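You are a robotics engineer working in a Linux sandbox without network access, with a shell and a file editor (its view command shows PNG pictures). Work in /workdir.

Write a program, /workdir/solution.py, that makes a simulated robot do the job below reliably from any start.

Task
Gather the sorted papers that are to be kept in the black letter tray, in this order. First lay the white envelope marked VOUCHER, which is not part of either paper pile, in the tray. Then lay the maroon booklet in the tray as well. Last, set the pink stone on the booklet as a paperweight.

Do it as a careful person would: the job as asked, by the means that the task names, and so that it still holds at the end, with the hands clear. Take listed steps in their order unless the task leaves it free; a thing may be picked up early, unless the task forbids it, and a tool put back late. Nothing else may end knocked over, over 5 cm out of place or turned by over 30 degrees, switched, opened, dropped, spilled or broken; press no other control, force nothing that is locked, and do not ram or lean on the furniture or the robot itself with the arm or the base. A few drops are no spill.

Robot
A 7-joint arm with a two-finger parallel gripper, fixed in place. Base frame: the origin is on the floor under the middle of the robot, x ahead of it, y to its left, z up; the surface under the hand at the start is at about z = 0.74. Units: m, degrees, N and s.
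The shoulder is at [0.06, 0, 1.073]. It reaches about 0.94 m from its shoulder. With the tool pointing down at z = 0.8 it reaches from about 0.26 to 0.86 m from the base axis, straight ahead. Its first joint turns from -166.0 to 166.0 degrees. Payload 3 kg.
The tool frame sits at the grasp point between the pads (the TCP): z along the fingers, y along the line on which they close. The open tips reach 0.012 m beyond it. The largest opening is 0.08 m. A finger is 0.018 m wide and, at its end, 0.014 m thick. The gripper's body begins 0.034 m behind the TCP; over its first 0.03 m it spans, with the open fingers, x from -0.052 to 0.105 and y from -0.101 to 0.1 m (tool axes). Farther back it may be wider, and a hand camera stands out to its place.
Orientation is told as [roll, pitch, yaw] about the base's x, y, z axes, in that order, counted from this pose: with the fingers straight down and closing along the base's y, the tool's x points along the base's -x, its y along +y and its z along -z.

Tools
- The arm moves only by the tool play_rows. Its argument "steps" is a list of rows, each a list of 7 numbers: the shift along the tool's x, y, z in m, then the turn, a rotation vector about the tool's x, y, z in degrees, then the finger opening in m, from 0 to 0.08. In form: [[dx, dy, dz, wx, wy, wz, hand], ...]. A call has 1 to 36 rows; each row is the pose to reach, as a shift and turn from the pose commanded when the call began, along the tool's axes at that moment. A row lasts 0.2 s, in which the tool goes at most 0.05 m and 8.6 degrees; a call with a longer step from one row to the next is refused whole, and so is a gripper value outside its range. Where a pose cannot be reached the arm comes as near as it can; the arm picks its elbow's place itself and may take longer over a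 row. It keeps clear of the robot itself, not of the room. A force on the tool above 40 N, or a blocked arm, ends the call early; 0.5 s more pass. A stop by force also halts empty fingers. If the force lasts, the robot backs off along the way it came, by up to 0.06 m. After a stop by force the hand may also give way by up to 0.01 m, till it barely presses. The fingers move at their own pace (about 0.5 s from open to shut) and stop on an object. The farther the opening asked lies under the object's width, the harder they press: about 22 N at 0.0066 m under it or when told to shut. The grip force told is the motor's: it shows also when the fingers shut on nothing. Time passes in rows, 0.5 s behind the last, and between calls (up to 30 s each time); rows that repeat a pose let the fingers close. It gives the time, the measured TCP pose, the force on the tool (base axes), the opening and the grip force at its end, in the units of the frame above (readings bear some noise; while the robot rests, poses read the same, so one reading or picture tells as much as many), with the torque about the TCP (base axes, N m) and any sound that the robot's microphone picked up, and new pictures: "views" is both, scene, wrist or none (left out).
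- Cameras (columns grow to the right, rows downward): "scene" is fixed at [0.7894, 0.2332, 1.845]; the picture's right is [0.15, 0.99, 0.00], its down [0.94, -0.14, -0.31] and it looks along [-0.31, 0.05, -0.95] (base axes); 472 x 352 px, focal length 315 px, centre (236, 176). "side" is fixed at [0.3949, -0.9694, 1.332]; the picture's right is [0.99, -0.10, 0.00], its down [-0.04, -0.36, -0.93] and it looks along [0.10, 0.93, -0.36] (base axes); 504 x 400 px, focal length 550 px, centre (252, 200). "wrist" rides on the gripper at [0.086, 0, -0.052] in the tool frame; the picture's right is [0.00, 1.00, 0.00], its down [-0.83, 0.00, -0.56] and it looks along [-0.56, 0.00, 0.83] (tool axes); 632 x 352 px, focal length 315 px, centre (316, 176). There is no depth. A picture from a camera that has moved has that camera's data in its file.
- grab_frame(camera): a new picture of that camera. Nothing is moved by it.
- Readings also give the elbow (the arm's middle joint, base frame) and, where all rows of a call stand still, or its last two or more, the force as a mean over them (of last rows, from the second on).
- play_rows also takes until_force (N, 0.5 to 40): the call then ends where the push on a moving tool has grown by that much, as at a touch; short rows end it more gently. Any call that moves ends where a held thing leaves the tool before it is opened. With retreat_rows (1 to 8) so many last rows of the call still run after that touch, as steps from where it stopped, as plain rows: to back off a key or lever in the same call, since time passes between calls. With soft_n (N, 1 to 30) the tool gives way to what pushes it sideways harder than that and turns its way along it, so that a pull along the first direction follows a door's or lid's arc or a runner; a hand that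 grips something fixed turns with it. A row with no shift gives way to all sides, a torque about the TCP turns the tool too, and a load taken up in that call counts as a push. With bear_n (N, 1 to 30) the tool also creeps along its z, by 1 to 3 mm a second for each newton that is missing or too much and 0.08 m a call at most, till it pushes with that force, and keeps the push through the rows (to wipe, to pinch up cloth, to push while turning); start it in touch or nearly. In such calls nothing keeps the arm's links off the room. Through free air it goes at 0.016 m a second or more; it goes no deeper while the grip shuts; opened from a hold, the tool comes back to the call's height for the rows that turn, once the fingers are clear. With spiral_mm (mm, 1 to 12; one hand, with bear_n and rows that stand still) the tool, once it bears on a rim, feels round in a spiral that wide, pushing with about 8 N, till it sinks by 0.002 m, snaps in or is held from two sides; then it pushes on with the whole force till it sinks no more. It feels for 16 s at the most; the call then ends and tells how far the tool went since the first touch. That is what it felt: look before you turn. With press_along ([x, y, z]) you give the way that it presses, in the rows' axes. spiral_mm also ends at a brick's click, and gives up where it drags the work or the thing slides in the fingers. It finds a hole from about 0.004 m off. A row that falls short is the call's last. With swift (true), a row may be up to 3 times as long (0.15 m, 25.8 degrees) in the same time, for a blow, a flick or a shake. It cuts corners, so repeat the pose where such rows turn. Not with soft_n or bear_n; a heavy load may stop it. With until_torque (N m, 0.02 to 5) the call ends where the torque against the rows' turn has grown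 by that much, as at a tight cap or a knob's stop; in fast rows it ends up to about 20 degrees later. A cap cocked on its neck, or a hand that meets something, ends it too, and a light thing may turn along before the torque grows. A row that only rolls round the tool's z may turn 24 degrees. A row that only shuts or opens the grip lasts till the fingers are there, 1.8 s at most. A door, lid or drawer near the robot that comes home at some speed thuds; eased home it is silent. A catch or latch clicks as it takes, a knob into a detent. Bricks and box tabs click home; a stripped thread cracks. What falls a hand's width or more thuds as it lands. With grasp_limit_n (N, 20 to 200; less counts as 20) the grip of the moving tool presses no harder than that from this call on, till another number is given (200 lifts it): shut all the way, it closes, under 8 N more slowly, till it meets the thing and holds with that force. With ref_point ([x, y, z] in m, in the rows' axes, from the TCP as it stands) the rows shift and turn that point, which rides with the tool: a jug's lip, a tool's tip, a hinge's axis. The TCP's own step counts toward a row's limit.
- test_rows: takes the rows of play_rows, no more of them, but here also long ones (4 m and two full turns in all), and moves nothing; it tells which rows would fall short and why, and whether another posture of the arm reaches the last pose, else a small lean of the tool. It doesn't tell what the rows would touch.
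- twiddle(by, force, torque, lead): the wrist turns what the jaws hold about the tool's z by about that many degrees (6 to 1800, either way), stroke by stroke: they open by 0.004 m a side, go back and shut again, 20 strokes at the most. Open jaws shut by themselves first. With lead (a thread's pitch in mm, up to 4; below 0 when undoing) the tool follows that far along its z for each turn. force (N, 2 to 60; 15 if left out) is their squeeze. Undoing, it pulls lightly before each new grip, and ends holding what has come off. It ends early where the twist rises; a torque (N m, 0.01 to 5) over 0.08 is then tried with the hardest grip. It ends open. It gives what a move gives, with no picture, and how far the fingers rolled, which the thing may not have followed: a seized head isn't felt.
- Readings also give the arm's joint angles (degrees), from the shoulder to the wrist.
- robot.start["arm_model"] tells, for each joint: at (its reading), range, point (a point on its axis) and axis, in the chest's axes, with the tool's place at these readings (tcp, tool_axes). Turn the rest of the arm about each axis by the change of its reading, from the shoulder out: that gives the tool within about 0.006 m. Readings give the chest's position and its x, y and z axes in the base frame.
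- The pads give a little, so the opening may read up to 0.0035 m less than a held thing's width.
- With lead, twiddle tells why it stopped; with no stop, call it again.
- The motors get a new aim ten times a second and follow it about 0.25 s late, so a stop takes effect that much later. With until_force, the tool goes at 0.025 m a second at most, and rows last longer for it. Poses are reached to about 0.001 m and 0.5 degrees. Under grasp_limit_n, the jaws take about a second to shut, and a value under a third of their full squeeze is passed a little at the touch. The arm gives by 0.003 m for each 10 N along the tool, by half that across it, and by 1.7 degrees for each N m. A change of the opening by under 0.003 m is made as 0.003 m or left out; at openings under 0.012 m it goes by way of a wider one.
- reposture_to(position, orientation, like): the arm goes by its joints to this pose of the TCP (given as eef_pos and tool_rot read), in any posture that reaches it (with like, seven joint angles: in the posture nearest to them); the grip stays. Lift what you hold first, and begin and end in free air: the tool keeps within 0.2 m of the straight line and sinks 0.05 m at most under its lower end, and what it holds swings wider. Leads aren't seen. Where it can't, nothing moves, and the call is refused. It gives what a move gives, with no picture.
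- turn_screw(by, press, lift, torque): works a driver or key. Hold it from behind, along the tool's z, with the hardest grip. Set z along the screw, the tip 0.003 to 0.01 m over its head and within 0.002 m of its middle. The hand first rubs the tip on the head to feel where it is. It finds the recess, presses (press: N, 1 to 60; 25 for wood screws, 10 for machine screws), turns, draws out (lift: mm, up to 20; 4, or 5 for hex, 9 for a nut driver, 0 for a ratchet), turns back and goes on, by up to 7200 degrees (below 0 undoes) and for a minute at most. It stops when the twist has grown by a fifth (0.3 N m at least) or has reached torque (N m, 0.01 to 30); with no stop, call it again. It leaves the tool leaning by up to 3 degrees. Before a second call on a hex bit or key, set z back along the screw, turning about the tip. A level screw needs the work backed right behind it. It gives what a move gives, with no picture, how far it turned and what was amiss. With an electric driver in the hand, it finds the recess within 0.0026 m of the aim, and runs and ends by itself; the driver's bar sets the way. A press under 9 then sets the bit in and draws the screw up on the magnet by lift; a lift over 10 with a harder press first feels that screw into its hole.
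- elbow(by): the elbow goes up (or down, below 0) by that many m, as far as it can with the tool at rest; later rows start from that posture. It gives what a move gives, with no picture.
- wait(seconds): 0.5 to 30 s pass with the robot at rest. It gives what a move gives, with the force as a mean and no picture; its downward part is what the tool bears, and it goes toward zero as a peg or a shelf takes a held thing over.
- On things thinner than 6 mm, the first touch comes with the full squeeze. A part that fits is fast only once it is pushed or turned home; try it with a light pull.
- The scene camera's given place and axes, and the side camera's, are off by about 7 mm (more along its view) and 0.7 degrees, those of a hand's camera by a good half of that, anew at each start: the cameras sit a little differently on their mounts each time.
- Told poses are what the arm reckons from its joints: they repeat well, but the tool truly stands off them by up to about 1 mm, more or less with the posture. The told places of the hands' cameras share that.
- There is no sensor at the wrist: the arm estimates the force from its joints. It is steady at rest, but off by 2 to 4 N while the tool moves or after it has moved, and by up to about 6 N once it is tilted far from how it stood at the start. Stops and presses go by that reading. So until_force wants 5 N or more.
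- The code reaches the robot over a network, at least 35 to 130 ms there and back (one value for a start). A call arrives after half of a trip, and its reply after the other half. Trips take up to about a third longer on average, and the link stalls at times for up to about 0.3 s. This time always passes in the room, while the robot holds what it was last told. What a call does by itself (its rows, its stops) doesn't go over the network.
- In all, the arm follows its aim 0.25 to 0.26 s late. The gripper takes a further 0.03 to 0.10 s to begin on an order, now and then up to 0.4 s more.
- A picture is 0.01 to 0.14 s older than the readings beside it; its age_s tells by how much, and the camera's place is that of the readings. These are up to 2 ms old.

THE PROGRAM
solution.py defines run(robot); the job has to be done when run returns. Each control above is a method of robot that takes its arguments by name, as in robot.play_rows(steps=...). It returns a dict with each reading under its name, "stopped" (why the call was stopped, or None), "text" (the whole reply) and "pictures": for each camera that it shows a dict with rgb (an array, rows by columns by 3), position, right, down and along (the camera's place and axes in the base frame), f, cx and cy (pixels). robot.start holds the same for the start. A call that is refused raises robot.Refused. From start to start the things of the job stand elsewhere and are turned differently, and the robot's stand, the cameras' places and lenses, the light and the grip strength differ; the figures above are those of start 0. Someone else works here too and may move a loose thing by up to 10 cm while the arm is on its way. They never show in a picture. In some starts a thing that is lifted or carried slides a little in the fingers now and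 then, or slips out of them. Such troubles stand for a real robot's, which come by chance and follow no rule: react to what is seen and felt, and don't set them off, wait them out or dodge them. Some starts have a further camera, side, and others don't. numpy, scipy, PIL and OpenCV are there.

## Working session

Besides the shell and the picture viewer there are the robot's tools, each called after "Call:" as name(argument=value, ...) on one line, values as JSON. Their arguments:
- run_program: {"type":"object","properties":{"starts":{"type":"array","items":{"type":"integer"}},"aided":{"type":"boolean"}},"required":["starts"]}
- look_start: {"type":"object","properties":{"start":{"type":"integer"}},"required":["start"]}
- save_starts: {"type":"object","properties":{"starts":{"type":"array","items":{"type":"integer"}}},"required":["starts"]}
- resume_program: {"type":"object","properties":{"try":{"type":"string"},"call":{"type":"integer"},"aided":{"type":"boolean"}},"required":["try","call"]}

Start 0 reads:
time: 0.0
eef_pos: [0.4204, 0.2408, 1.0157]
tool_rot: [0.0, 0.0, 0.1]
contact_force: [0.0, 0.0, 0.0]
torque: [0.0, 0.0, 0.0]
gripper_width: 0.0801
grasp_force: 0.2
joint angles: [33.0, -15.5, 0.8, 144.4, 0.3, 51.2, 33.4]
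elbow: [0.055, -0.0018, 1.3999]
chest position: [-0.0001, -0.0001, 1.073]
chest axes: [[1.0, 0.0004, 0.0], [-0.0004, 1.0, 0.0], [0.0, 0.0, 1.0]]
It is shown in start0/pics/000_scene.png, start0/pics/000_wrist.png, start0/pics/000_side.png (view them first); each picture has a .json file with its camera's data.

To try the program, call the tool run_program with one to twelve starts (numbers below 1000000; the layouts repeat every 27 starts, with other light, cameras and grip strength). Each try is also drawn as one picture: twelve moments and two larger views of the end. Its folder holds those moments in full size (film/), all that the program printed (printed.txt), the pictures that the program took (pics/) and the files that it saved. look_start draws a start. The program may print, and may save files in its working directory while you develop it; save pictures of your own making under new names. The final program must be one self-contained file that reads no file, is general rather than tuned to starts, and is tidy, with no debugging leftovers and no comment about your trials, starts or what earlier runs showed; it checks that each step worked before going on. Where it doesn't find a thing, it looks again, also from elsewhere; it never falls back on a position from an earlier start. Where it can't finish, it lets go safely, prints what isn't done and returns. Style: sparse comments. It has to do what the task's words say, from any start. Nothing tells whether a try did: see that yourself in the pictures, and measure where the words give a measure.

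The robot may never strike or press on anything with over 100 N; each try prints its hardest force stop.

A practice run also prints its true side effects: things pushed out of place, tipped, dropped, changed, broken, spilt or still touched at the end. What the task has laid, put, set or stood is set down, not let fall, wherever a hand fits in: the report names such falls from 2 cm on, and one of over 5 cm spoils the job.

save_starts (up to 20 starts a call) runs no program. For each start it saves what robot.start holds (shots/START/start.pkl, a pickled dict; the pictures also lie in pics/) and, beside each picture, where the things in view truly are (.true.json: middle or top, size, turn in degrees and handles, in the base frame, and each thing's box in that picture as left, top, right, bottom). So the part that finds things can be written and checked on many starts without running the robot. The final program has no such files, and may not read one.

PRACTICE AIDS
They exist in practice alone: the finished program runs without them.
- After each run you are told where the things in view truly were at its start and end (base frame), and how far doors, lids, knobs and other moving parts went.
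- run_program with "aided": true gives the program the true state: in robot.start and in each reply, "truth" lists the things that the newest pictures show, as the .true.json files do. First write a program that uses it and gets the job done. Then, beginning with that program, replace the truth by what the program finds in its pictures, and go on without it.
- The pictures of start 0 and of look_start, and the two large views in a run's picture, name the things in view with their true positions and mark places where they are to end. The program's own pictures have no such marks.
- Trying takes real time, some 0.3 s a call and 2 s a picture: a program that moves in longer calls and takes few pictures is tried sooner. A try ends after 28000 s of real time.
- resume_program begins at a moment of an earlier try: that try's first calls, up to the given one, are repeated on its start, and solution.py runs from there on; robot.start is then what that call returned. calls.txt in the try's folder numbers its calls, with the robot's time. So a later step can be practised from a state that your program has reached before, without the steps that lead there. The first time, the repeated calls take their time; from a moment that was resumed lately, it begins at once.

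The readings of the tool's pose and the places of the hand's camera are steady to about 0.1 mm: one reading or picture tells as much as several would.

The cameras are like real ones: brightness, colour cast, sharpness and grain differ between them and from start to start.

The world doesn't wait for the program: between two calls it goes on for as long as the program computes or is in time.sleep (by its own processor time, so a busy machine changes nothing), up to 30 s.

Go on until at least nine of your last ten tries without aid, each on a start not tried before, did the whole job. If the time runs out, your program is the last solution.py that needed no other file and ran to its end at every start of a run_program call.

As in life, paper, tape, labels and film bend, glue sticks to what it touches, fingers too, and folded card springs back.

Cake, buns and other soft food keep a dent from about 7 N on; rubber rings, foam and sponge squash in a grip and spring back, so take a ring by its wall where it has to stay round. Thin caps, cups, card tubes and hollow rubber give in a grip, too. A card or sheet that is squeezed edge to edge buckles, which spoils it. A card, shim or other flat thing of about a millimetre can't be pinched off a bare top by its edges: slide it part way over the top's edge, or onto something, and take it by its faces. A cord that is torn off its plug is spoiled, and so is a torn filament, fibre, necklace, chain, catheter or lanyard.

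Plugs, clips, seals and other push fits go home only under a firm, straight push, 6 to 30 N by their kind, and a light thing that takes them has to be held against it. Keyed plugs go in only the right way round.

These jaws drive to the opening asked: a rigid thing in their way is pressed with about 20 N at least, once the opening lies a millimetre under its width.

```bash
cd /workdir; ls -laR . | head -50; cat start0/pics/*.json; nproc; free -g; python3 -c "import cv2, numpy, scipy; print(cv2.__version__, numpy.__version__, scipy.__version__)"
```

```text
.:
total 16
drwxr-xr-x  4 agent agent 4096 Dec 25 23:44 .
drwxr-xr-x 22 root  root  4096 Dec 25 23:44 ..
drwxr-xr-x  2 agent agent 4096 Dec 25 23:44 pics
drwxr-xr-x  3 agent agent 4096 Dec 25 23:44 start0

./pics:
total 8
drwxr-xr-x 2 agent agent 4096 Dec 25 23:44 .
drwxr-xr-x 4 agent agent 4096 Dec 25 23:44 ..

./start0:
total 12
drwxr-xr-x 3 agent agent 4096 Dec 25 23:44 .
drwxr-xr-x 4 agent agent 4096 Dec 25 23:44 ..
drwxr-xr-x 2 agent agent 4096 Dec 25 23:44 pics

./start0/pics:
total 864
drwxr-xr-x 2 agent agent   4096 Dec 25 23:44 .
drwxr-xr-x 3 agent agent   4096 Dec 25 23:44 ..
-rw-r--r-- 1 agent agent    196 Jan  1  1970 000_scene.json
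-rw-r--r-- 1 agent agent 259289 Jan  1  1970 000_scene.png
-rw-r--r-- 1 agent agent    195 Jan  1  1970 000_side.json
-rw-r--r-- 1 agent agent 332937 Jan  1  1970 000_side.png
-rw-r--r-- 1 agent agent    194 Jan  1  1970 000_wrist.json
-rw-r--r-- 1 agent agent 265937 Jan  1  1970 000_wrist.png
{"position": [0.7894, 0.2332, 1.845], "right": [0.1511, 0.9885, 0.0], "down": [0.9383, -0.1434, -0.3148], "along": [-0.3112, 0.0476, -0.9492], "f": 314.8, "cx": 236.0, "cy": 176.0, "age_s": 0.042}{"position": [0.3949, -0.9694, 1.332], "right": [0.9947, -0.1029, 0.0], "down": [-0.037, -0.3579, -0.933], "along": [0.096, 0.9281, -0.3599], "f": 549.5, "cx": 252.0, "cy": 200.0, "age_s": 0.046}{"position": [0.3346, 0.2404, 1.0667], "right": [-0.0036, 1.0, -0.0012], "down": [0.8273, 0.0037, 0.5618], "along": [0.5618, 0.001, -0.8273], "f": 315.2, "cx": 316.0, "cy": 176.0, "age_s": 0.02}2
               total        used        free      shared  buff/cache   available
Mem:               3           0           3           0           0           3
Swap:              0           0           0
4.12.0 2.3.5 1.16.1
```

View /workdir/start0/pics/000_scene.png

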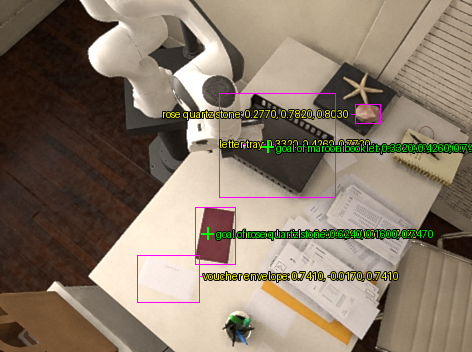

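View /workdir/start0/pics/000_wrist.png

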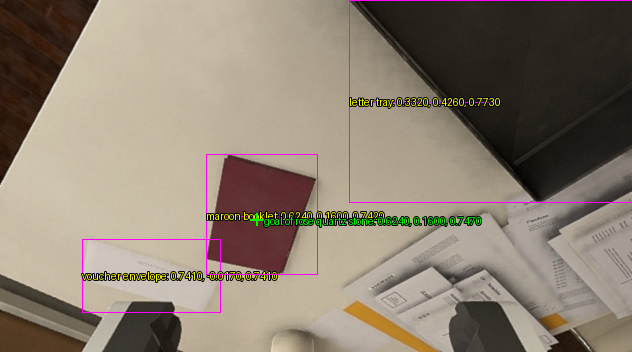

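View /workdir/start0/pics/000_side.png

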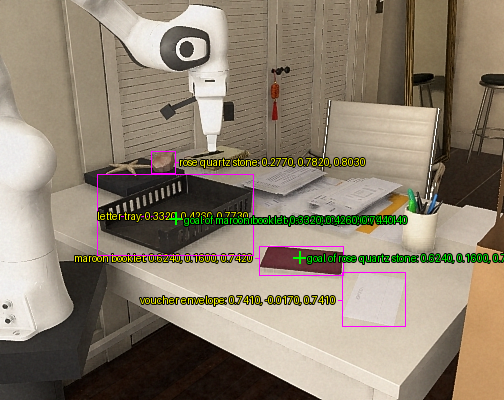

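Call:
save_starts(starts=[0,1,2,3,4,5,6,7,8,9,10,11,12,13,14,15,16,17,18,19])

```text
shots/0: start.pkl, pics/000_scene.true.json, pics/000_wrist.true.json, pics/000_side.true.json
shots/1: start.pkl, pics/000_scene.true.json, pics/000_wrist.true.json, pics/000_side.true.json
shots/2: start.pkl, pics/000_scene.true.json, pics/000_wrist.true.json, pics/000_side.true.json
shots/3: start.pkl, pics/000_scene.true.json, pics/000_wrist.true.json, pics/000_side.true.json
shots/4: start.pkl, pics/000_scene.true.json, pics/000_wrist.true.json, pics/000_side.true.json
shots/5: start.pkl, pics/000_scene.true.json, pics/000_wrist.true.json, pics/000_side.true.json
shots/6: start.pkl, pics/000_scene.true.json, pics/000_wrist.true.json, pics/000_side.true.json
shots/7: start.pkl, pics/000_scene.true.json, pics/000_wrist.true.json, pics/000_side.true.json
shots/8: start.pkl, pics/000_scene.true.json, pics/000_wrist.true.json, pics/000_side.true.json
shots/9: start.pkl, pics/000_scene.true.json, pics/000_wrist.true.json, pics/000_side.true.json
shots/10: start.pkl, pics/000_scene.true.json, pics/000_wrist.true.json, pics/000_side.true.json
shots/11: start.pkl, pics/000_scene.true.json, pics/000_wrist.true.json, pics/000_side.true.json
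shots/12: start.pkl, pics/000_scene.true.json, pics/000_wrist.true.json, pics/000_side.true.json
shots/13: start.pkl, pics/000_scene.true.json, pics/000_wrist.true.json, pics/000_side.true.json
shots/14: start.pkl, pics/000_scene.true.json, pics/000_wrist.true.json, pics/000_side.true.json
shots/15: start.pkl, pics/000_scene.true.json, pics/000_wrist.true.json, pics/000_side.true.json
shots/16: start.pkl, pics/000_scene.true.json, pics/000_wrist.true.json, pics/000_side.true.json
shots/17: start.pkl, pics/000_scene.true.json, pics/000_wrist.true.json, pics/000_side.true.json
shots/18: start.pkl, pics/000_scene.true.json, pics/000_wrist.true.json, pics/000_side.true.json
shots/19: start.pkl, pics/000_scene.true.json, pics/000_wrist.true.json, pics/000_side.true.json
```

```bash
cd /workdir; ls shots/0 shots/0/pics shots/1/pics; cat shots/0/pics/000_scene.true.json; echo; python3 -c "
import pickle
s=pickle.load(open('shots/0/start.pkl','rb'))
for k,v in s.items():
    if k=='pictures':
        for c,p in v.items(): print(c,{a:(b if a!='rgb' else b.shape) for a,b in p.items()})
    else: print(k,v)
"
```

```text
shots/0:
pics
start.pkl

shots/0/pics:
000_scene.json
000_scene.png
000_scene.true.json
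000_side.json
000_side.png
000_side.true.json
000_wrist.json
000_wrist.png
000_wrist.true.json

shots/1/pics:
000_scene.json
000_scene.png
000_scene.true.json
000_side.json
000_side.png
000_side.true.json
000_wrist.json
000_wrist.png
000_wrist.true.json
{"time_s": 0.0, "things": [{"name": "voucher envelope", "centre": [0.741, -0.017, 0.741], "size": [0.19, 0.098, 0.002], "yaw": -117.0, "tilt": 0, "foot_top_z": [0.74, 0.742], "box": [137, 255, 199, 302]}, {"name": "letter tray", "top": [0.332, 0.426, 0.744], "size": [0.24, 0.33], "yaw": -42.0}, {"name": "maroon booklet", "centre": [0.624, 0.16, 0.742], "size": [0.108, 0.18, 0.004], "yaw": -107.0, "tilt": 0, "foot_top_z": [0.74, 0.744], "box": [195, 207, 235, 264]}, {"name": "rose quartz stone", "centre": [0.277, 0.782, 0.803], "size": [0.066, 0.089, 0.057], "yaw": -40.0, "tilt": 0, "foot_top_z": [0.775, 0.832], "box": [355, 104, 380, 123]}, {"name": "letter tray", "centre": [0.332, 0.426, 0.773], "size": [0.255, 0.345, 0.065], "yaw": -42.0, "tilt": 0, "foot_top_z": [0.74, 0.805], "box": [219, 93, 335, 197]}]}
stopped None
text time: 0.0
eef_pos: [0.4204, 0.2408, 1.0157]
tool_rot: [0.0, 0.0, 0.1]
contact_force: [0.0, 0.0, 0.0]
torque: [0.0, 0.0, 0.0]
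gripper_width: 0.0801
grasp_force: 0.2
joint angles: [33.0, -15.5, 0.8, 144.4, 0.3, 51.2, 33.4]
elbow: [0.055, -0.0018, 1.3999]
chest position: [-0.0001, -0.0001, 1.073]
chest axes: [[1.0, 0.0004, 0.0], [-0.0004, 1.0, 0.0], [0.0, 0.0, 1.0]]
time 0.0
eef_pos [0.4204, 0.2408, 1.0157]
tool_rot [0.0, 0.0, 0.1]
contact_force [0.0, 0.0, 0.0]
torque [0.0, 0.0, 0.0]
gripper_width 0.0801
grasp_force 0.2
joint angles [33.0, -15.5, 0.8, 144.4, 0.3, 51.2, 33.4]
elbow [0.055, -0.0018, 1.3999]
chest position [-0.0001, -0.0001, 1.073]
chest axes [[1.0, 0.0004, 0.0], [-0.0004, 1.0, 0.0], [0.0, 0.0, 1.0]]
scene {'position': array([0.7894, 0.2332, 1.845 ]), 'right': array([0.1511, 0.9885, 0.    ]), 'down': array([ 0.9383, -0.1434, -0.3148]), 'along': array([-0.3112,  0.0476, -0.9492]), 'f': 314.8, 'cx': 236.0, 'cy': 176.0, 'age_s': 0.042, 'rgb': (352, 472, 3)}
wrist {'position': array([0.3346, 0.2404, 1.0667]), 'right': array([-0.0036,  1.    , -0.0012]), 'down': array([0.8273, 0.0037, 0.5618]), 'along': array([ 0.5618,  0.001 , -0.8273]), 'f': 315.2, 'cx': 316.0, 'cy': 176.0, 'age_s': 0.02, 'rgb': (352, 632, 3)}
side {'position': array([ 0.3949, -0.9694,  1.332 ]), 'right': array([ 0.9947, -0.1029,  0.    ]), 'down': array([-0.037 , -0.3579, -0.933 ]), 'along': array([ 0.096 ,  0.9281, -0.3599]), 'f': 549.5, 'cx': 252.0, 'cy': 200.0, 'age_s': 0.046, 'rgb': (400, 504, 3)}
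arm_model {'at': [32.96, -15.51, 0.76, 144.4, 0.27, 51.16, 33.4], 'range': [[-164.0, 164.0], [-99.0, 99.0], [-164.0, 164.0], [6.0, 174.0], [-164.0, 164.0], [-33.0, 179.0], [-209.0, 119.0]], 'point': [[0.06, 0.0, 0.0], [0.06, 0.0, 0.0], [-0.0109, -0.046, 0.3045], [0.0552, -0.0018, 0.3266], [0.3473, 0.1922, 0.1497], [0.3473, 0.1922, 0.1497], [0.4206, 0.2407, 0.0426]], 'axis': [[0.0, 0.0, 1.0], [-0.544, 0.8391, 0.0], [-0.2244, -0.1455, 0.9636], [-0.5547, 0.8321, -0.0036], [0.6489, 0.4299, -0.6278], [-0.5522, 0.8337, 0.0001], [-0.0008, -0.0004, -1.0]], 'slides': [False, False, False, False, False, False, False], 'tcp': [0.4205, 0.2407, -0.0574], 'tool_axes': [[-1.0, -0.0021, 0.0008], [-0.0021, 1.0, -0.0004], [-0.0008, -0.0004, -1.0]]}
```

Call:
save_starts(starts=[20,21,22,23,24,25,26,27,28,29,30,31,32,33,34,35,36,37,38,39])

```text
shots/20: start.pkl, pics/000_scene.true.json, pics/000_wrist.true.json, pics/000_side.true.json
shots/21: start.pkl, pics/000_scene.true.json, pics/000_wrist.true.json, pics/000_side.true.json
shots/22: start.pkl, pics/000_scene.true.json, pics/000_wrist.true.json, pics/000_side.true.json
shots/23: start.pkl, pics/000_scene.true.json, pics/000_wrist.true.json, pics/000_side.true.json
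shots/24: start.pkl, pics/000_scene.true.json, pics/000_wrist.true.json, pics/000_side.true.json
shots/25: start.pkl, pics/000_scene.true.json, pics/000_wrist.true.json, pics/000_side.true.json
shots/26: start.pkl, pics/000_scene.true.json, pics/000_wrist.true.json, pics/000_side.true.json
shots/27: start.pkl, pics/000_scene.true.json, pics/000_wrist.true.json, pics/000_side.true.json
shots/28: start.pkl, pics/000_scene.true.json, pics/000_wrist.true.json, pics/000_side.true.json
shots/29: start.pkl, pics/000_scene.true.json, pics/000_wrist.true.json, pics/000_side.true.json
shots/30: start.pkl, pics/000_scene.true.json, pics/000_wrist.true.json, pics/000_side.true.json
shots/31: start.pkl, pics/000_scene.true.json, pics/000_wrist.true.json, pics/000_side.true.json
shots/32: start.pkl, pics/000_scene.true.json, pics/000_wrist.true.json, pics/000_side.true.json
shots/33: start.pkl, pics/000_scene.true.json, pics/000_wrist.true.json, pics/000_side.true.json
shots/34: start.pkl, pics/000_scene.true.json, pics/000_wrist.true.json, pics/000_side.true.json
shots/35: start.pkl, pics/000_scene.true.json, pics/000_wrist.true.json, pics/000_side.true.json
shots/36: start.pkl, pics/000_scene.true.json, pics/000_wrist.true.json, pics/000_side.true.json
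shots/37: start.pkl, pics/000_scene.true.json, pics/000_wrist.true.json, pics/000_side.true.json
shots/38: start.pkl, pics/000_scene.true.json, pics/000_wrist.true.json, pics/000_side.true.json
shots/39: start.pkl, pics/000_scene.true.json, pics/000_wrist.true.json, pics/000_side.true.json
```

```bash
cd /workdir; mkdir -p dev; cat > dev/sum.py <<'E'
import pickle,json,glob,numpy as np,cv2,os
for i in range(40):
    s=pickle.load(open(f'shots/{i}/start.pkl','rb'))
    th={}
    for f in glob.glob(f'shots/{i}/pics/*.true.json'):
        for t in json.load(open(f))['things']:
            if 'centre' in t: th[t['name']]=t
    print(i,s['eef_pos'],s['tool_rot'],'side' in s, s['scene']['position'],s['scene']['f'],s['scene']['rgb'].shape, s['wrist']['f'], s['wrist']['rgb'].shape)
    for n,t in th.items(): print('    ',n,t['centre'],t['size'],t['yaw'],t['foot_top_z'])
E
python3 dev/sum.py; cat > dev/mont.py <<'E'
import pickle,sys,numpy as np,cv2
cam=sys.argv[1]; ids=[int(a) for a in sys.argv[3:]]
ims=[]
for i in ids:
    s=pickle.load(open(f'shots/{i}/start.pkl','rb'))
    if cam not in s: continue
    im=s[cam]['rgb'][:,:,::-1].copy()
    cv2.putText(im,str(i),(5,20),0,0.7,(0,255,0),2)
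    ims.append(im)
h=max(i.shape[0] for i in ims);w=max(i.shape[1] for i in ims)
ims=[cv2.copyMakeBorder(i,0,h-i.shape[0],0,w-i.shape[1],0) for i in ims]
n=3
while len(ims)%n: ims.append(ims[0]*0)
cv2.imwrite(sys.argv[2],np.vstack([np.hstack(ims[k:k+n]) for k in range(0,len(ims),n)]))
E
python3 dev/mont.py scene dev/m1.png 0 1 2 3 4 5 6 7 8;python3 dev/mont.py scene dev/m2.png 9 10 11 12 13 14 15 16 17;python3 dev/mont.py scene dev/m3.png 18 19 20 21 22 23 24 25 26
```

```text
Traceback (most recent call last):
  File "/workdir/dev/sum.py", line 8, in <module>
    print(i,s['eef_pos'],s['tool_rot'],'side' in s, s['scene']['position'],s['scene']['f'],s['scene']['rgb'].shape, s['wrist']['f'], s['wrist']['rgb'].shape)
                                                    ~^^^^^^^^^
KeyError: 'scene'
Traceback (most recent call last):
  File "/workdir/dev/mont.py", line 10, in <module>
    h=max(i.shape[0] for i in ims);w=max(i.shape[1] for i in ims)
ValueError: max() iterable argument is empty
Traceback (most recent call last):
  File "/workdir/dev/mont.py", line 10, in <module>
    h=max(i.shape[0] for i in ims);w=max(i.shape[1] for i in ims)
ValueError: max() iterable argument is empty
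Traceback (most recent call last):
  File "/workdir/dev/mont.py", line 10, in <module>
    h=max(i.shape[0] for i in ims);w=max(i.shape[1] for i in ims)
ValueError: max() iterable argument is empty
```

View /workdir/dev/m1.png

```text
The path /workdir/dev/m1.png does not exist. Please provide a valid path.
```

```bash
cd /workdir; sed -i "s/s\['scene'\]/s['pictures']['scene']/g; s/s\['wrist'\]/s['pictures']['wrist']/g; s/'side' in s/'side' in s['pictures']/" dev/sum.py; sed -i "s/if cam not in s:/s=s['pictures']\n    if cam not in s:/" dev/mont.py; python3 dev/sum.py | head -150
python3 dev/mont.py scene dev/m1.png 0 1 2 3 4 5 6 7 8;python3 dev/mont.py scene dev/m2.png 9 10 11 12 13 14 15 16 17;python3 dev/mont.py scene dev/m3.png 18 19 20 21 22 23 24 25 26
```

```text
0 [0.4204, 0.2408, 1.0157] [0.0, 0.0, 0.1] True [0.7894 0.2332 1.845 ] 314.8 (352, 472, 3) 315.2 (352, 632, 3)
     voucher envelope [0.741, -0.017, 0.741] [0.19, 0.098, 0.002] -117.0 [0.74, 0.742]
     maroon booklet [0.624, 0.16, 0.742] [0.108, 0.18, 0.004] -107.0 [0.74, 0.744]
     rose quartz stone [0.277, 0.782, 0.803] [0.066, 0.089, 0.057] -40.0 [0.775, 0.832]
     letter tray [0.332, 0.426, 0.773] [0.255, 0.345, 0.065] -42.0 [0.74, 0.805]
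1 [0.4846, 0.015, 1.0877] [0.0, 0.0, 0.0] True [0.4284 0.3948 2.2765] 449.5 (352, 472, 3) 315.2 (352, 632, 3)
     voucher envelope [0.796, 0.035, 0.741] [0.19, 0.098, 0.002] 151.0 [0.74, 0.742]
     maroon booklet [0.61, 0.151, 0.742] [0.108, 0.18, 0.004] 126.0 [0.74, 0.744]
     rose quartz stone [0.312, 0.817, 0.803] [0.066, 0.089, 0.057] -40.0 [0.775, 0.832]
2 [0.3296, 0.4524, 1.0647] [0.0, 0.0, 0.0] True [0.6933 0.4178 1.8484] 355.6 (352, 472, 3) 315.2 (352, 632, 3)
     voucher envelope [0.691, -0.05, 0.741] [0.19, 0.098, 0.002] 13.0 [0.74, 0.742]
     maroon booklet [0.543, 0.051, 0.742] [0.108, 0.18, 0.004] -45.0 [0.74, 0.744]
     rose quartz stone [0.312, 0.746, 0.803] [0.066, 0.089, 0.057] -40.0 [0.775, 0.832]
     letter tray [0.35, 0.245, 0.772] [0.255, 0.345, 0.065] 21.0 [0.74, 0.805]Traceback (most recent call last):
  File "/workdir/dev/sum.py", line 9, in <module>
    for n,t in th.items(): print('    ',n,t['centre'],t['size'],t['yaw'],t['foot_top_z'])
                                                      ~^^^^^^^^
KeyError: 'size'
```

View /workdir/dev/m1.png

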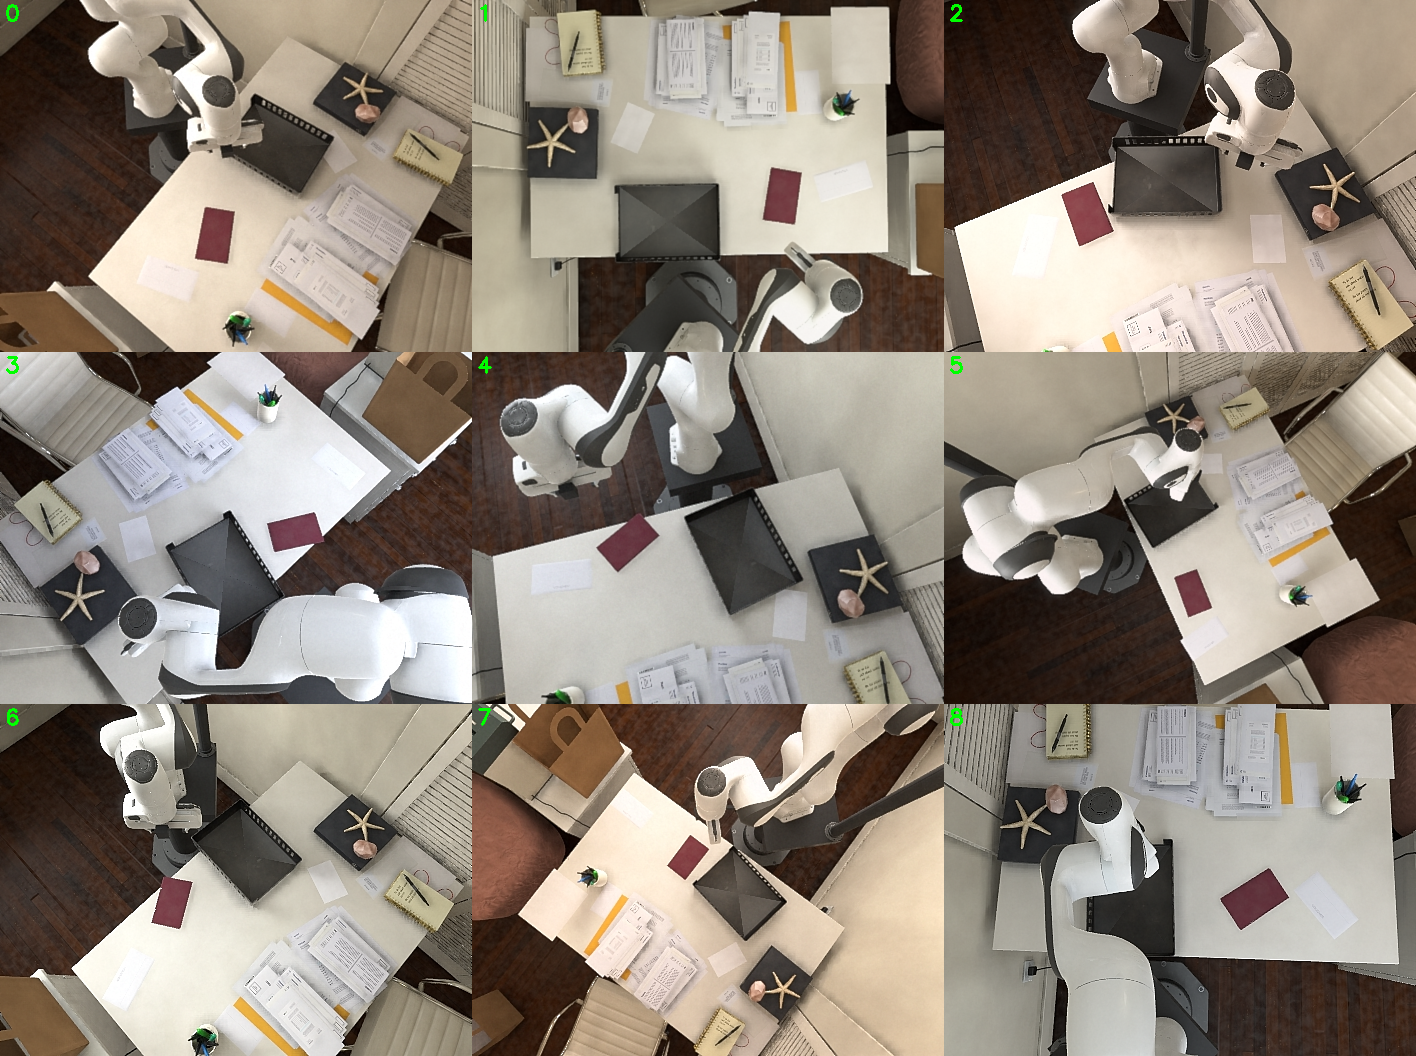

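```bash
cd /workdir; cat > dev/sum.py <<'E'
import pickle,json,glob,numpy as np,cv2,os
for i in range(27):
    s=pickle.load(open(f'shots/{i}/start.pkl','rb'))
    th={}
    for f in glob.glob(f'shots/{i}/pics/*.true.json'):
        for t in json.load(open(f))['things']:
            if 'centre' in t and 'size' in t: th[t['name']]=t
            elif 'top' not in t: print(t)
    o=f"{i} {np.round(s['eef_pos'],2)} {s['tool_rot'][2]} "
    for n in sorted(th):
        t=th[n]; o+=f"| {n[:4]} {t['centre'][0]:.3f} {t['centre'][1]:.3f} {t['yaw']:.0f} "
        if i==0 or t['size']!=ref.get(n,t['size']): o+=str(t['size'])
    if i==0: ref={n:t['size'] for n,t in th.items()}
    print(o)
E
python3 dev/sum.py
```

```text
0 [0.42 0.24 1.02] 0.1 | lett 0.332 0.426 -42 [0.255, 0.345, 0.065]| maro 0.624 0.160 -107 [0.108, 0.18, 0.004]| rose 0.277 0.782 -40 [0.066, 0.089, 0.057]| vouc 0.741 -0.017 -117 [0.19, 0.098, 0.002]
1 [0.48 0.02 1.09] 0.0 | maro 0.610 0.151 126 | rose 0.312 0.817 -40 | vouc 0.796 0.035 151 
{'name': 'note sheet', 'centre': [0.418, 0.612, 0.74], 'corners': [[0.47, 0.685, 0.74], [0.33, 0.631, 0.74], [0.366, 0.538, 0.74], [0.506, 0.592, 0.74]], 'top_z': 0.741, 'own_corners': [[0.33, 0.631, 0.74], [0.366, 0.538, 0.74], [0.506, 0.592, 0.74], [0.47, 0.685, 0.74]], 'lies_open': 1.0, 'box': [386, 59, 482, 183]}
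{'name': 'note sheet', 'centre': [0.418, 0.612, 0.74], 'corners': [[0.47, 0.685, 0.74], [0.33, 0.631, 0.74], [0.366, 0.538, 0.74], [0.506, 0.592, 0.74]], 'top_z': 0.741, 'own_corners': [[0.33, 0.631, 0.74], [0.366, 0.538, 0.74], [0.506, 0.592, 0.74], [0.47, 0.685, 0.74]], 'lies_open': 1.0, 'box': [246, 170, 297, 183]}
{'name': 'note sheet', 'centre': [0.418, 0.612, 0.74], 'corners': [[0.47, 0.685, 0.74], [0.33, 0.631, 0.74], [0.366, 0.538, 0.74], [0.506, 0.592, 0.74]], 'top_z': 0.741, 'own_corners': [[0.33, 0.631, 0.74], [0.366, 0.538, 0.74], [0.506, 0.592, 0.74], [0.47, 0.685, 0.74]], 'lies_open': 1.0, 'box': [306, 215, 342, 263]}
2 [0.33 0.45 1.06] 0.0 | drie 0.205 0.762 3 | lett 0.350 0.245 21 | maro 0.543 0.051 -45 | navy 0.219 0.737 -47 | navy 0.219 0.737 -47 | rose 0.312 0.746 -40 | vouc 0.691 -0.050 13 
{'name': 'note sheet', 'centre': [0.728, 0.237, 0.74], 'corners': [[0.817, 0.252, 0.74], [0.68, 0.313, 0.74], [0.639, 0.221, 0.74], [0.776, 0.16, 0.74]], 'top_z': 0.741, 'own_corners': [[0.68, 0.313, 0.74], [0.639, 0.221, 0.74], [0.776, 0.16, 0.74], [0.817, 0.252, 0.74]], 'lies_open': 1.0, 'box': [230, 241, 320, 313]}
{'name': 'note sheet', 'centre': [0.728, 0.237, 0.74], 'corners': [[0.817, 0.252, 0.74], [0.68, 0.313, 0.74], [0.639, 0.221, 0.74], [0.776, 0.16, 0.74]], 'top_z': 0.741, 'own_corners': [[0.68, 0.313, 0.74], [0.639, 0.221, 0.74], [0.776, 0.16, 0.74], [0.817, 0.252, 0.74]], 'lies_open': 1.0, 'box': [255, 286, 351, 352]}
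{'name': 'note sheet', 'centre': [0.728, 0.237, 0.74], 'corners': [[0.817, 0.252, 0.74], [0.68, 0.313, 0.74], [0.639, 0.221, 0.74], [0.776, 0.16, 0.74]], 'top_z': 0.741, 'own_corners': [[0.68, 0.313, 0.74], [0.639, 0.221, 0.74], [0.776, 0.16, 0.74], [0.817, 0.252, 0.74]], 'lies_open': 1.0, 'box': [119, 163, 156, 211]}
3 [0.4  0.31 1.01] 0.1 | drie 0.684 0.494 -42 | lett 0.426 0.094 79 | maro 0.365 -0.195 150 | navy 0.676 0.466 -92 | rose 0.749 0.407 -85 | vouc 0.440 -0.506 -177 
4 [ 0.25 -0.36  1.07] -0.1 | maro 0.310 -0.305 -153 | rose 0.698 0.307 -85 | vouc 0.367 -0.534 81 
{'name': 'note sheet', 'centre': [0.418, 0.612, 0.74], 'corners': [[0.47, 0.685, 0.74], [0.33, 0.631, 0.74], [0.366, 0.538, 0.74], [0.506, 0.592, 0.74]], 'top_z': 0.741, 'own_corners': [[0.33, 0.631, 0.74], [0.366, 0.538, 0.74], [0.506, 0.592, 0.74], [0.47, 0.685, 0.74]], 'lies_open': 1.0, 'box': [436, 24, 540, 177]}
{'name': 'note sheet', 'centre': [0.418, 0.612, 0.74], 'corners': [[0.47, 0.685, 0.74], [0.33, 0.631, 0.74], [0.366, 0.538, 0.74], [0.506, 0.592, 0.74]], 'top_z': 0.741, 'own_corners': [[0.33, 0.631, 0.74], [0.366, 0.538, 0.74], [0.506, 0.592, 0.74], [0.47, 0.685, 0.74]], 'lies_open': 1.0, 'box': [251, 144, 302, 158]}
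{'name': 'note sheet', 'centre': [0.418, 0.612, 0.74], 'corners': [[0.47, 0.685, 0.74], [0.33, 0.631, 0.74], [0.366, 0.538, 0.74], [0.506, 0.592, 0.74]], 'top_z': 0.741, 'own_corners': [[0.33, 0.631, 0.74], [0.366, 0.538, 0.74], [0.506, 0.592, 0.74], [0.47, 0.685, 0.74]], 'lies_open': 1.0, 'box': [256, 102, 279, 122]}
5 [0.37 0.42 1.01] 0.0 | drie 0.205 0.762 3 | lett 0.334 0.355 142 | maro 0.556 0.021 -139 | navy 0.219 0.737 -47 | rose 0.312 0.746 -40 | vouc 0.669 -0.139 53 
6 [0.4  0.1  1.07] -0.1 | lett 0.341 0.337 131 | maro 0.528 0.059 78 | rose 0.348 0.782 -40 | vouc 0.801 -0.077 -26 
7 [0.42 0.12 1.07] 0.0 | lett 0.325 0.390 35 | maro 0.530 0.192 134 | rose 0.312 0.817 -40 | vouc 0.762 -0.074 132 
{'name': 'note sheet', 'centre': [0.418, 0.612, 0.74], 'corners': [[0.47, 0.685, 0.74], [0.33, 0.631, 0.74], [0.366, 0.538, 0.74], [0.506, 0.592, 0.74]], 'top_z': 0.741, 'own_corners': [[0.33, 0.631, 0.74], [0.366, 0.538, 0.74], [0.506, 0.592, 0.74], [0.47, 0.685, 0.74]], 'lies_open': 1.0, 'box': [418, 32, 521, 178]}
{'name': 'note sheet', 'centre': [0.418, 0.612, 0.74], 'corners': [[0.47, 0.685, 0.74], [0.33, 0.631, 0.74], [0.366, 0.538, 0.74], [0.506, 0.592, 0.74]], 'top_z': 0.741, 'own_corners': [[0.33, 0.631, 0.74], [0.366, 0.538, 0.74], [0.506, 0.592, 0.74], [0.47, 0.685, 0.74]], 'lies_open': 1.0, 'box': [275, 279, 359, 339]}
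{'name': 'note sheet', 'centre': [0.418, 0.612, 0.74], 'corners': [[0.47, 0.685, 0.74], [0.33, 0.631, 0.74], [0.366, 0.538, 0.74], [0.506, 0.592, 0.74]], 'top_z': 0.741, 'own_corners': [[0.33, 0.631, 0.74], [0.366, 0.538, 0.74], [0.506, 0.592, 0.74], [0.47, 0.685, 0.74]], 'lies_open': 1.0, 'box': [175, 87, 196, 109]}
8 [0.36 0.43 1.02] 0.0 | drie 0.205 0.762 3 | lett 0.278 0.370 138 | maro 0.552 0.117 79 | navy 0.219 0.737 -47 | rose 0.312 0.746 -40 | vouc 0.699 -0.047 -95 
9 [0.52 0.19 1.07] 0.0 | lett 0.373 0.367 -47 | maro 0.511 0.132 16 | rose 0.312 0.817 -40 | vouc 0.775 0.038 -76 
10 [ 0.41 -0.08  1.08] 0.1 | maro 0.595 0.169 64 | rose 0.312 0.746 -40 | vouc 0.818 -0.115 -142 
11 [0.11 0.47 0.99] 0.0 | drie 0.240 0.797 3 | lett 0.358 0.421 155 | maro 0.654 0.192 -55 | navy 0.254 0.772 -47 | rose 0.348 0.782 -40 | vouc 0.713 0.004 -124 
12 [0.17 0.4  1.05] 0.1 | lett 0.340 0.320 41 | maro 0.722 0.092 78 | rose 0.383 0.746 -40 | vouc 0.819 -0.184 -96 
13 [ 0.47 -0.23  1.08] 0.1 | maro 0.600 -0.052 140 | rose 0.347 0.711 -40 | vouc 0.843 -0.215 -137 
{'name': 'note sheet', 'centre': [0.454, 0.647, 0.74], 'corners': [[0.506, 0.721, 0.74], [0.366, 0.667, 0.74], [0.402, 0.574, 0.74], [0.542, 0.627, 0.74]], 'top_z': 0.741, 'own_corners': [[0.366, 0.667, 0.74], [0.402, 0.574, 0.74], [0.542, 0.627, 0.74], [0.506, 0.721, 0.74]], 'lies_open': 1.0, 'box': [420, 144, 515, 254]}
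{'name': 'note sheet', 'centre': [0.454, 0.647, 0.74], 'corners': [[0.506, 0.721, 0.74], [0.366, 0.667, 0.74], [0.402, 0.574, 0.74], [0.542, 0.627, 0.74]], 'top_z': 0.741, 'own_corners': [[0.366, 0.667, 0.74], [0.402, 0.574, 0.74], [0.542, 0.627, 0.74], [0.506, 0.721, 0.74]], 'lies_open': 1.0, 'box': [334, 267, 382, 310]}
{'name': 'note sheet', 'centre': [0.454, 0.647, 0.74], 'corners': [[0.506, 0.721, 0.74], [0.366, 0.667, 0.74], [0.402, 0.574, 0.74], [0.542, 0.627, 0.74]], 'top_z': 0.741, 'own_corners': [[0.366, 0.667, 0.74], [0.402, 0.574, 0.74], [0.542, 0.627, 0.74], [0.506, 0.721, 0.74]], 'lies_open': 1.0, 'box': [296, 117, 340, 152]}
14 [0.29 0.45 0.99] 0.0 | drie 0.240 0.797 3 | lett 0.383 0.326 -123 | maro 0.677 0.157 21 | navy 0.254 0.772 -47 | rose 0.348 0.782 -40 | vouc 0.590 -0.024 146 
15 [ 0.49 -0.03  1.08] 0.1 | lett 0.445 0.229 -49 | maro 0.652 0.062 -138 | rose 0.383 0.746 -40 | vouc 0.841 -0.085 149 
16 [0.39 0.12 1.07] 0.0 | lett 0.381 0.308 -42 | maro 0.603 0.134 31 | rose 0.312 0.746 -40 | vouc 0.773 -0.159 58 
{'name': 'note sheet', 'centre': [0.418, 0.612, 0.74], 'corners': [[0.47, 0.685, 0.74], [0.33, 0.631, 0.74], [0.366, 0.538, 0.74], [0.506, 0.592, 0.74]], 'top_z': 0.741, 'own_corners': [[0.33, 0.631, 0.74], [0.366, 0.538, 0.74], [0.506, 0.592, 0.74], [0.47, 0.685, 0.74]], 'lies_open': 1.0, 'box': [489, 0, 610, 153]}
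{'name': 'note sheet', 'centre': [0.418, 0.612, 0.74], 'corners': [[0.47, 0.685, 0.74], [0.33, 0.631, 0.74], [0.366, 0.538, 0.74], [0.506, 0.592, 0.74]], 'top_z': 0.741, 'own_corners': [[0.33, 0.631, 0.74], [0.366, 0.538, 0.74], [0.506, 0.592, 0.74], [0.47, 0.685, 0.74]], 'lies_open': 1.0, 'box': [148, 196, 210, 211]}
{'name': 'note sheet', 'centre': [0.418, 0.612, 0.74], 'corners': [[0.47, 0.685, 0.74], [0.33, 0.631, 0.74], [0.366, 0.538, 0.74], [0.506, 0.592, 0.74]], 'top_z': 0.741, 'own_corners': [[0.33, 0.631, 0.74], [0.366, 0.538, 0.74], [0.506, 0.592, 0.74], [0.47, 0.685, 0.74]], 'lies_open': 1.0, 'box': [203, 236, 251, 279]}
17 [0.41 0.38 1.  ] 0.0 | lett 0.347 0.346 163 | maro 0.516 0.058 140 | rose 0.312 0.746 -40 | stap 0.687 0.607 121 | vouc 0.685 -0.039 178 
{'name': 'note sheet', 'centre': [0.453, 0.647, 0.74], 'corners': [[0.505, 0.721, 0.74], [0.365, 0.667, 0.74], [0.401, 0.574, 0.74], [0.541, 0.627, 0.74]], 'top_z': 0.741, 'own_corners': [[0.365, 0.667, 0.74], [0.401, 0.574, 0.74], [0.541, 0.627, 0.74], [0.505, 0.721, 0.74]], 'lies_open': 1.0, 'box': [513, 29, 627, 185]}
{'name': 'note sheet', 'centre': [0.453, 0.647, 0.74], 'corners': [[0.505, 0.721, 0.74], [0.365, 0.667, 0.74], [0.401, 0.574, 0.74], [0.541, 0.627, 0.74]], 'top_z': 0.741, 'own_corners': [[0.365, 0.667, 0.74], [0.401, 0.574, 0.74], [0.541, 0.627, 0.74], [0.505, 0.721, 0.74]], 'lies_open': 1.0, 'box': [168, 174, 219, 193]}
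{'name': 'note sheet', 'centre': [0.453, 0.647, 0.74], 'corners': [[0.505, 0.721, 0.74], [0.365, 0.667, 0.74], [0.401, 0.574, 0.74], [0.541, 0.627, 0.74]], 'top_z': 0.741, 'own_corners': [[0.365, 0.667, 0.74], [0.401, 0.574, 0.74], [0.541, 0.627, 0.74], [0.505, 0.721, 0.74]], 'lies_open': 1.0, 'box': [286, 122, 323, 160]}
18 [0.4  0.39 1.  ] 0.1 | lett 0.394 0.367 137 | maro 0.578 0.111 -174 | rose 0.347 0.782 -40 | vouc 0.817 0.015 74 
{'name': 'note sheet', 'centre': [0.489, 0.612, 0.74], 'corners': [[0.541, 0.685, 0.74], [0.401, 0.631, 0.74], [0.437, 0.538, 0.74], [0.577, 0.592, 0.74]], 'top_z': 0.741, 'own_corners': [[0.401, 0.631, 0.74], [0.437, 0.538, 0.74], [0.577, 0.592, 0.74], [0.541, 0.685, 0.74]], 'lies_open': 1.0, 'box': [414, 163, 500, 258]}
{'name': 'note sheet', 'centre': [0.489, 0.612, 0.74], 'corners': [[0.541, 0.685, 0.74], [0.401, 0.631, 0.74], [0.437, 0.538, 0.74], [0.577, 0.592, 0.74]], 'top_z': 0.741, 'own_corners': [[0.401, 0.631, 0.74], [0.437, 0.538, 0.74], [0.577, 0.592, 0.74], [0.541, 0.685, 0.74]], 'lies_open': 1.0, 'box': [206, 200, 260, 211]}
{'name': 'note sheet', 'centre': [0.489, 0.612, 0.74], 'corners': [[0.541, 0.685, 0.74], [0.401, 0.631, 0.74], [0.437, 0.538, 0.74], [0.577, 0.592, 0.74]], 'top_z': 0.741, 'own_corners': [[0.401, 0.631, 0.74], [0.437, 0.538, 0.74], [0.577, 0.592, 0.74], [0.541, 0.685, 0.74]], 'lies_open': 1.0, 'box': [283, 111, 323, 145]}
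19 [0.28 0.41 1.03] 0.0 | drie 0.276 0.762 3 | lett 0.356 0.353 140 | maro 0.545 0.084 -44 | navy 0.290 0.737 -47 | rose 0.383 0.746 -40 | vouc 0.801 -0.069 -159 
{'name': 'note sheet', 'centre': [0.418, 0.612, 0.74], 'corners': [[0.47, 0.685, 0.74], [0.33, 0.631, 0.74], [0.366, 0.538, 0.74], [0.506, 0.592, 0.74]], 'top_z': 0.741, 'own_corners': [[0.33, 0.631, 0.74], [0.366, 0.538, 0.74], [0.506, 0.592, 0.74], [0.47, 0.685, 0.74]], 'lies_open': 1.0, 'box': [435, 16, 545, 176]}
{'name': 'note sheet', 'centre': [0.418, 0.612, 0.74], 'corners': [[0.47, 0.685, 0.74], [0.33, 0.631, 0.74], [0.366, 0.538, 0.74], [0.506, 0.592, 0.74]], 'top_z': 0.741, 'own_corners': [[0.33, 0.631, 0.74], [0.366, 0.538, 0.74], [0.506, 0.592, 0.74], [0.47, 0.685, 0.74]], 'lies_open': 1.0, 'box': [334, 150, 395, 171]}
{'name': 'note sheet', 'centre': [0.418, 0.612, 0.74], 'corners': [[0.47, 0.685, 0.74], [0.33, 0.631, 0.74], [0.366, 0.538, 0.74], [0.506, 0.592, 0.74]], 'top_z': 0.741, 'own_corners': [[0.33, 0.631, 0.74], [0.366, 0.538, 0.74], [0.506, 0.592, 0.74], [0.47, 0.685, 0.74]], 'lies_open': 1.0, 'box': [287, 120, 320, 149]}
20 [0.38 0.42 1.01] 0.0 | lett 0.410 0.339 -45 | maro 0.577 0.132 28 | navy 0.219 0.737 -47 | rose 0.312 0.746 -40 | vouc 0.736 -0.002 140 
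{'name': 'note sheet', 'centre': [0.489, 0.612, 0.74], 'corners': [[0.541, 0.685, 0.74], [0.401, 0.631, 0.74], [0.437, 0.538, 0.74], [0.577, 0.592, 0.74]], 'top_z': 0.741, 'own_corners': [[0.401, 0.631, 0.74], [0.437, 0.538, 0.74], [0.577, 0.592, 0.74], [0.541, 0.685, 0.74]], 'lies_open': 1.0, 'box': [412, 146, 495, 240]}
{'name': 'note sheet', 'centre': [0.489, 0.612, 0.74], 'corners': [[0.541, 0.685, 0.74], [0.401, 0.631, 0.74], [0.437, 0.538, 0.74], [0.577, 0.592, 0.74]], 'top_z': 0.741, 'own_corners': [[0.401, 0.631, 0.74], [0.437, 0.538, 0.74], [0.577, 0.592, 0.74], [0.541, 0.685, 0.74]], 'lies_open': 1.0, 'box': [169, 189, 221, 204]}
{'name': 'note sheet', 'centre': [0.489, 0.612, 0.74], 'corners': [[0.541, 0.685, 0.74], [0.401, 0.631, 0.74], [0.437, 0.538, 0.74], [0.577, 0.592, 0.74]], 'top_z': 0.741, 'own_corners': [[0.401, 0.631, 0.74], [0.437, 0.538, 0.74], [0.577, 0.592, 0.74], [0.541, 0.685, 0.74]], 'lies_open': 1.0, 'box': [280, 117, 318, 151]}
21 [0.28 0.4  1.06] 0.0 | drie 0.276 0.762 3 | lett 0.443 0.261 129 | maro 0.651 0.011 68 | navy 0.290 0.737 -47 | rose 0.383 0.746 -40 | vouc 0.887 -0.103 -33 
{'name': 'note sheet', 'centre': [0.678, 0.137, 0.74], 'corners': [[0.767, 0.152, 0.74], [0.63, 0.213, 0.74], [0.589, 0.122, 0.74], [0.726, 0.061, 0.74]], 'top_z': 0.741, 'own_corners': [[0.63, 0.213, 0.74], [0.589, 0.122, 0.74], [0.726, 0.061, 0.74], [0.767, 0.152, 0.74]], 'lies_open': 1.0, 'box': [458, 227, 575, 279]}
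{'name': 'note sheet', 'centre': [0.678, 0.137, 0.74], 'corners': [[0.767, 0.152, 0.74], [0.63, 0.213, 0.74], [0.589, 0.122, 0.74], [0.726, 0.061, 0.74]], 'top_z': 0.741, 'own_corners': [[0.63, 0.213, 0.74], [0.589, 0.122, 0.74], [0.726, 0.061, 0.74], [0.767, 0.152, 0.74]], 'lies_open': 1.0, 'box': [295, 284, 363, 344]}
{'name': 'note sheet', 'centre': [0.678, 0.137, 0.74], 'corners': [[0.767, 0.152, 0.74], [0.63, 0.213, 0.74], [0.589, 0.122, 0.74], [0.726, 0.061, 0.74]], 'top_z': 0.741, 'own_corners': [[0.63, 0.213, 0.74], [0.589, 0.122, 0.74], [0.726, 0.061, 0.74], [0.767, 0.152, 0.74]], 'lies_open': 1.0, 'box': [289, 237, 328, 294]}
22 [ 0.46 -0.15  1.  ] 0.0 | lett 0.444 0.048 -69 | maro 0.495 -0.252 89 | rose 0.698 0.307 -85 | vouc 0.363 -0.401 -24 
23 [0.44 0.21 0.99] 0.1 | lett 0.482 0.269 -48 | maro 0.627 0.056 139 | rose 0.312 0.746 -40 | vouc 0.753 -0.145 -10 
{'name': 'note sheet', 'centre': [0.489, 0.612, 0.74], 'corners': [[0.541, 0.685, 0.74], [0.401, 0.632, 0.74], [0.437, 0.538, 0.74], [0.577, 0.592, 0.74]], 'top_z': 0.741, 'own_corners': [[0.401, 0.632, 0.74], [0.437, 0.538, 0.74], [0.577, 0.592, 0.74], [0.541, 0.685, 0.74]], 'lies_open': 1.0, 'box': [394, 210, 472, 290]}
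{'name': 'note sheet', 'centre': [0.489, 0.612, 0.74], 'corners': [[0.541, 0.685, 0.74], [0.401, 0.632, 0.74], [0.437, 0.538, 0.74], [0.577, 0.592, 0.74]], 'top_z': 0.741, 'own_corners': [[0.401, 0.632, 0.74], [0.437, 0.538, 0.74], [0.577, 0.592, 0.74], [0.541, 0.685, 0.74]], 'lies_open': 1.0, 'box': [214, 186, 267, 196]}
{'name': 'note sheet', 'centre': [0.489, 0.612, 0.74], 'corners': [[0.541, 0.685, 0.74], [0.401, 0.632, 0.74], [0.437, 0.538, 0.74], [0.577, 0.592, 0.74]], 'top_z': 0.741, 'own_corners': [[0.401, 0.632, 0.74], [0.437, 0.538, 0.74], [0.577, 0.592, 0.74], [0.541, 0.685, 0.74]], 'lies_open': 1.0, 'box': [239, 98, 275, 123]}
24 [0.21 0.43 1.01] 0.1 | drie 0.275 0.762 3 | lett 0.393 0.328 -58 | maro 0.766 0.063 -131 | navy 0.289 0.737 -47 | rose 0.383 0.746 -40 | vouc 0.697 -0.109 -64 
{'name': 'note sheet', 'centre': [0.453, 0.577, 0.74], 'corners': [[0.505, 0.65, 0.74], [0.365, 0.596, 0.74], [0.401, 0.503, 0.74], [0.541, 0.557, 0.74]], 'top_z': 0.741, 'own_corners': [[0.365, 0.596, 0.74], [0.401, 0.503, 0.74], [0.541, 0.557, 0.74], [0.505, 0.65, 0.74]], 'lies_open': 1.0, 'box': [369, 196, 458, 283]}
{'name': 'note sheet', 'centre': [0.453, 0.577, 0.74], 'corners': [[0.505, 0.65, 0.74], [0.365, 0.596, 0.74], [0.401, 0.503, 0.74], [0.541, 0.557, 0.74]], 'top_z': 0.741, 'own_corners': [[0.365, 0.596, 0.74], [0.401, 0.503, 0.74], [0.541, 0.557, 0.74], [0.505, 0.65, 0.74]], 'lies_open': 1.0, 'box': [384, 185, 454, 206]}
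{'name': 'note sheet', 'centre': [0.453, 0.577, 0.74], 'corners': [[0.505, 0.65, 0.74], [0.365, 0.596, 0.74], [0.401, 0.503, 0.74], [0.541, 0.557, 0.74]], 'top_z': 0.741, 'own_corners': [[0.365, 0.596, 0.74], [0.401, 0.503, 0.74], [0.541, 0.557, 0.74], [0.505, 0.65, 0.74]], 'lies_open': 1.0, 'box': [273, 103, 309, 131]}
25 [0.2  0.43 1.02] 0.0 | drie 0.240 0.727 3 | lett 0.348 0.303 -84 | maro 0.589 0.055 42 | navy 0.254 0.701 -47 | navy 0.254 0.701 -47 | rose 0.347 0.711 -40 | vouc 0.801 -0.172 130 
{'name': 'note sheet', 'centre': [0.489, 0.612, 0.74], 'corners': [[0.541, 0.685, 0.74], [0.401, 0.632, 0.74], [0.437, 0.538, 0.74], [0.577, 0.592, 0.74]], 'top_z': 0.741, 'own_corners': [[0.401, 0.632, 0.74], [0.437, 0.538, 0.74], [0.577, 0.592, 0.74], [0.541, 0.685, 0.74]], 'lies_open': 1.0, 'box': [387, 104, 476, 210]}
{'name': 'note sheet', 'centre': [0.489, 0.612, 0.74], 'corners': [[0.541, 0.685, 0.74], [0.401, 0.632, 0.74], [0.437, 0.538, 0.74], [0.577, 0.592, 0.74]], 'top_z': 0.741, 'own_corners': [[0.401, 0.632, 0.74], [0.437, 0.538, 0.74], [0.577, 0.592, 0.74], [0.541, 0.685, 0.74]], 'lies_open': 1.0, 'box': [377, 181, 449, 208]}
{'name': 'note sheet', 'centre': [0.489, 0.612, 0.74], 'corners': [[0.541, 0.685, 0.74], [0.401, 0.632, 0.74], [0.437, 0.538, 0.74], [0.577, 0.592, 0.74]], 'top_z': 0.741, 'own_corners': [[0.401, 0.632, 0.74], [0.437, 0.538, 0.74], [0.577, 0.592, 0.74], [0.541, 0.685, 0.74]], 'lies_open': 1.0, 'box': [290, 122, 329, 157]}
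26 [0.34 0.45 1.06] 0.0 | drie 0.275 0.762 3 | lett 0.411 0.253 -147 | maro 0.704 0.112 116 | navy 0.289 0.737 -47 | navy 0.289 0.737 -47 | rose 0.383 0.746 -40 | vouc 0.854 -0.084 137 
```

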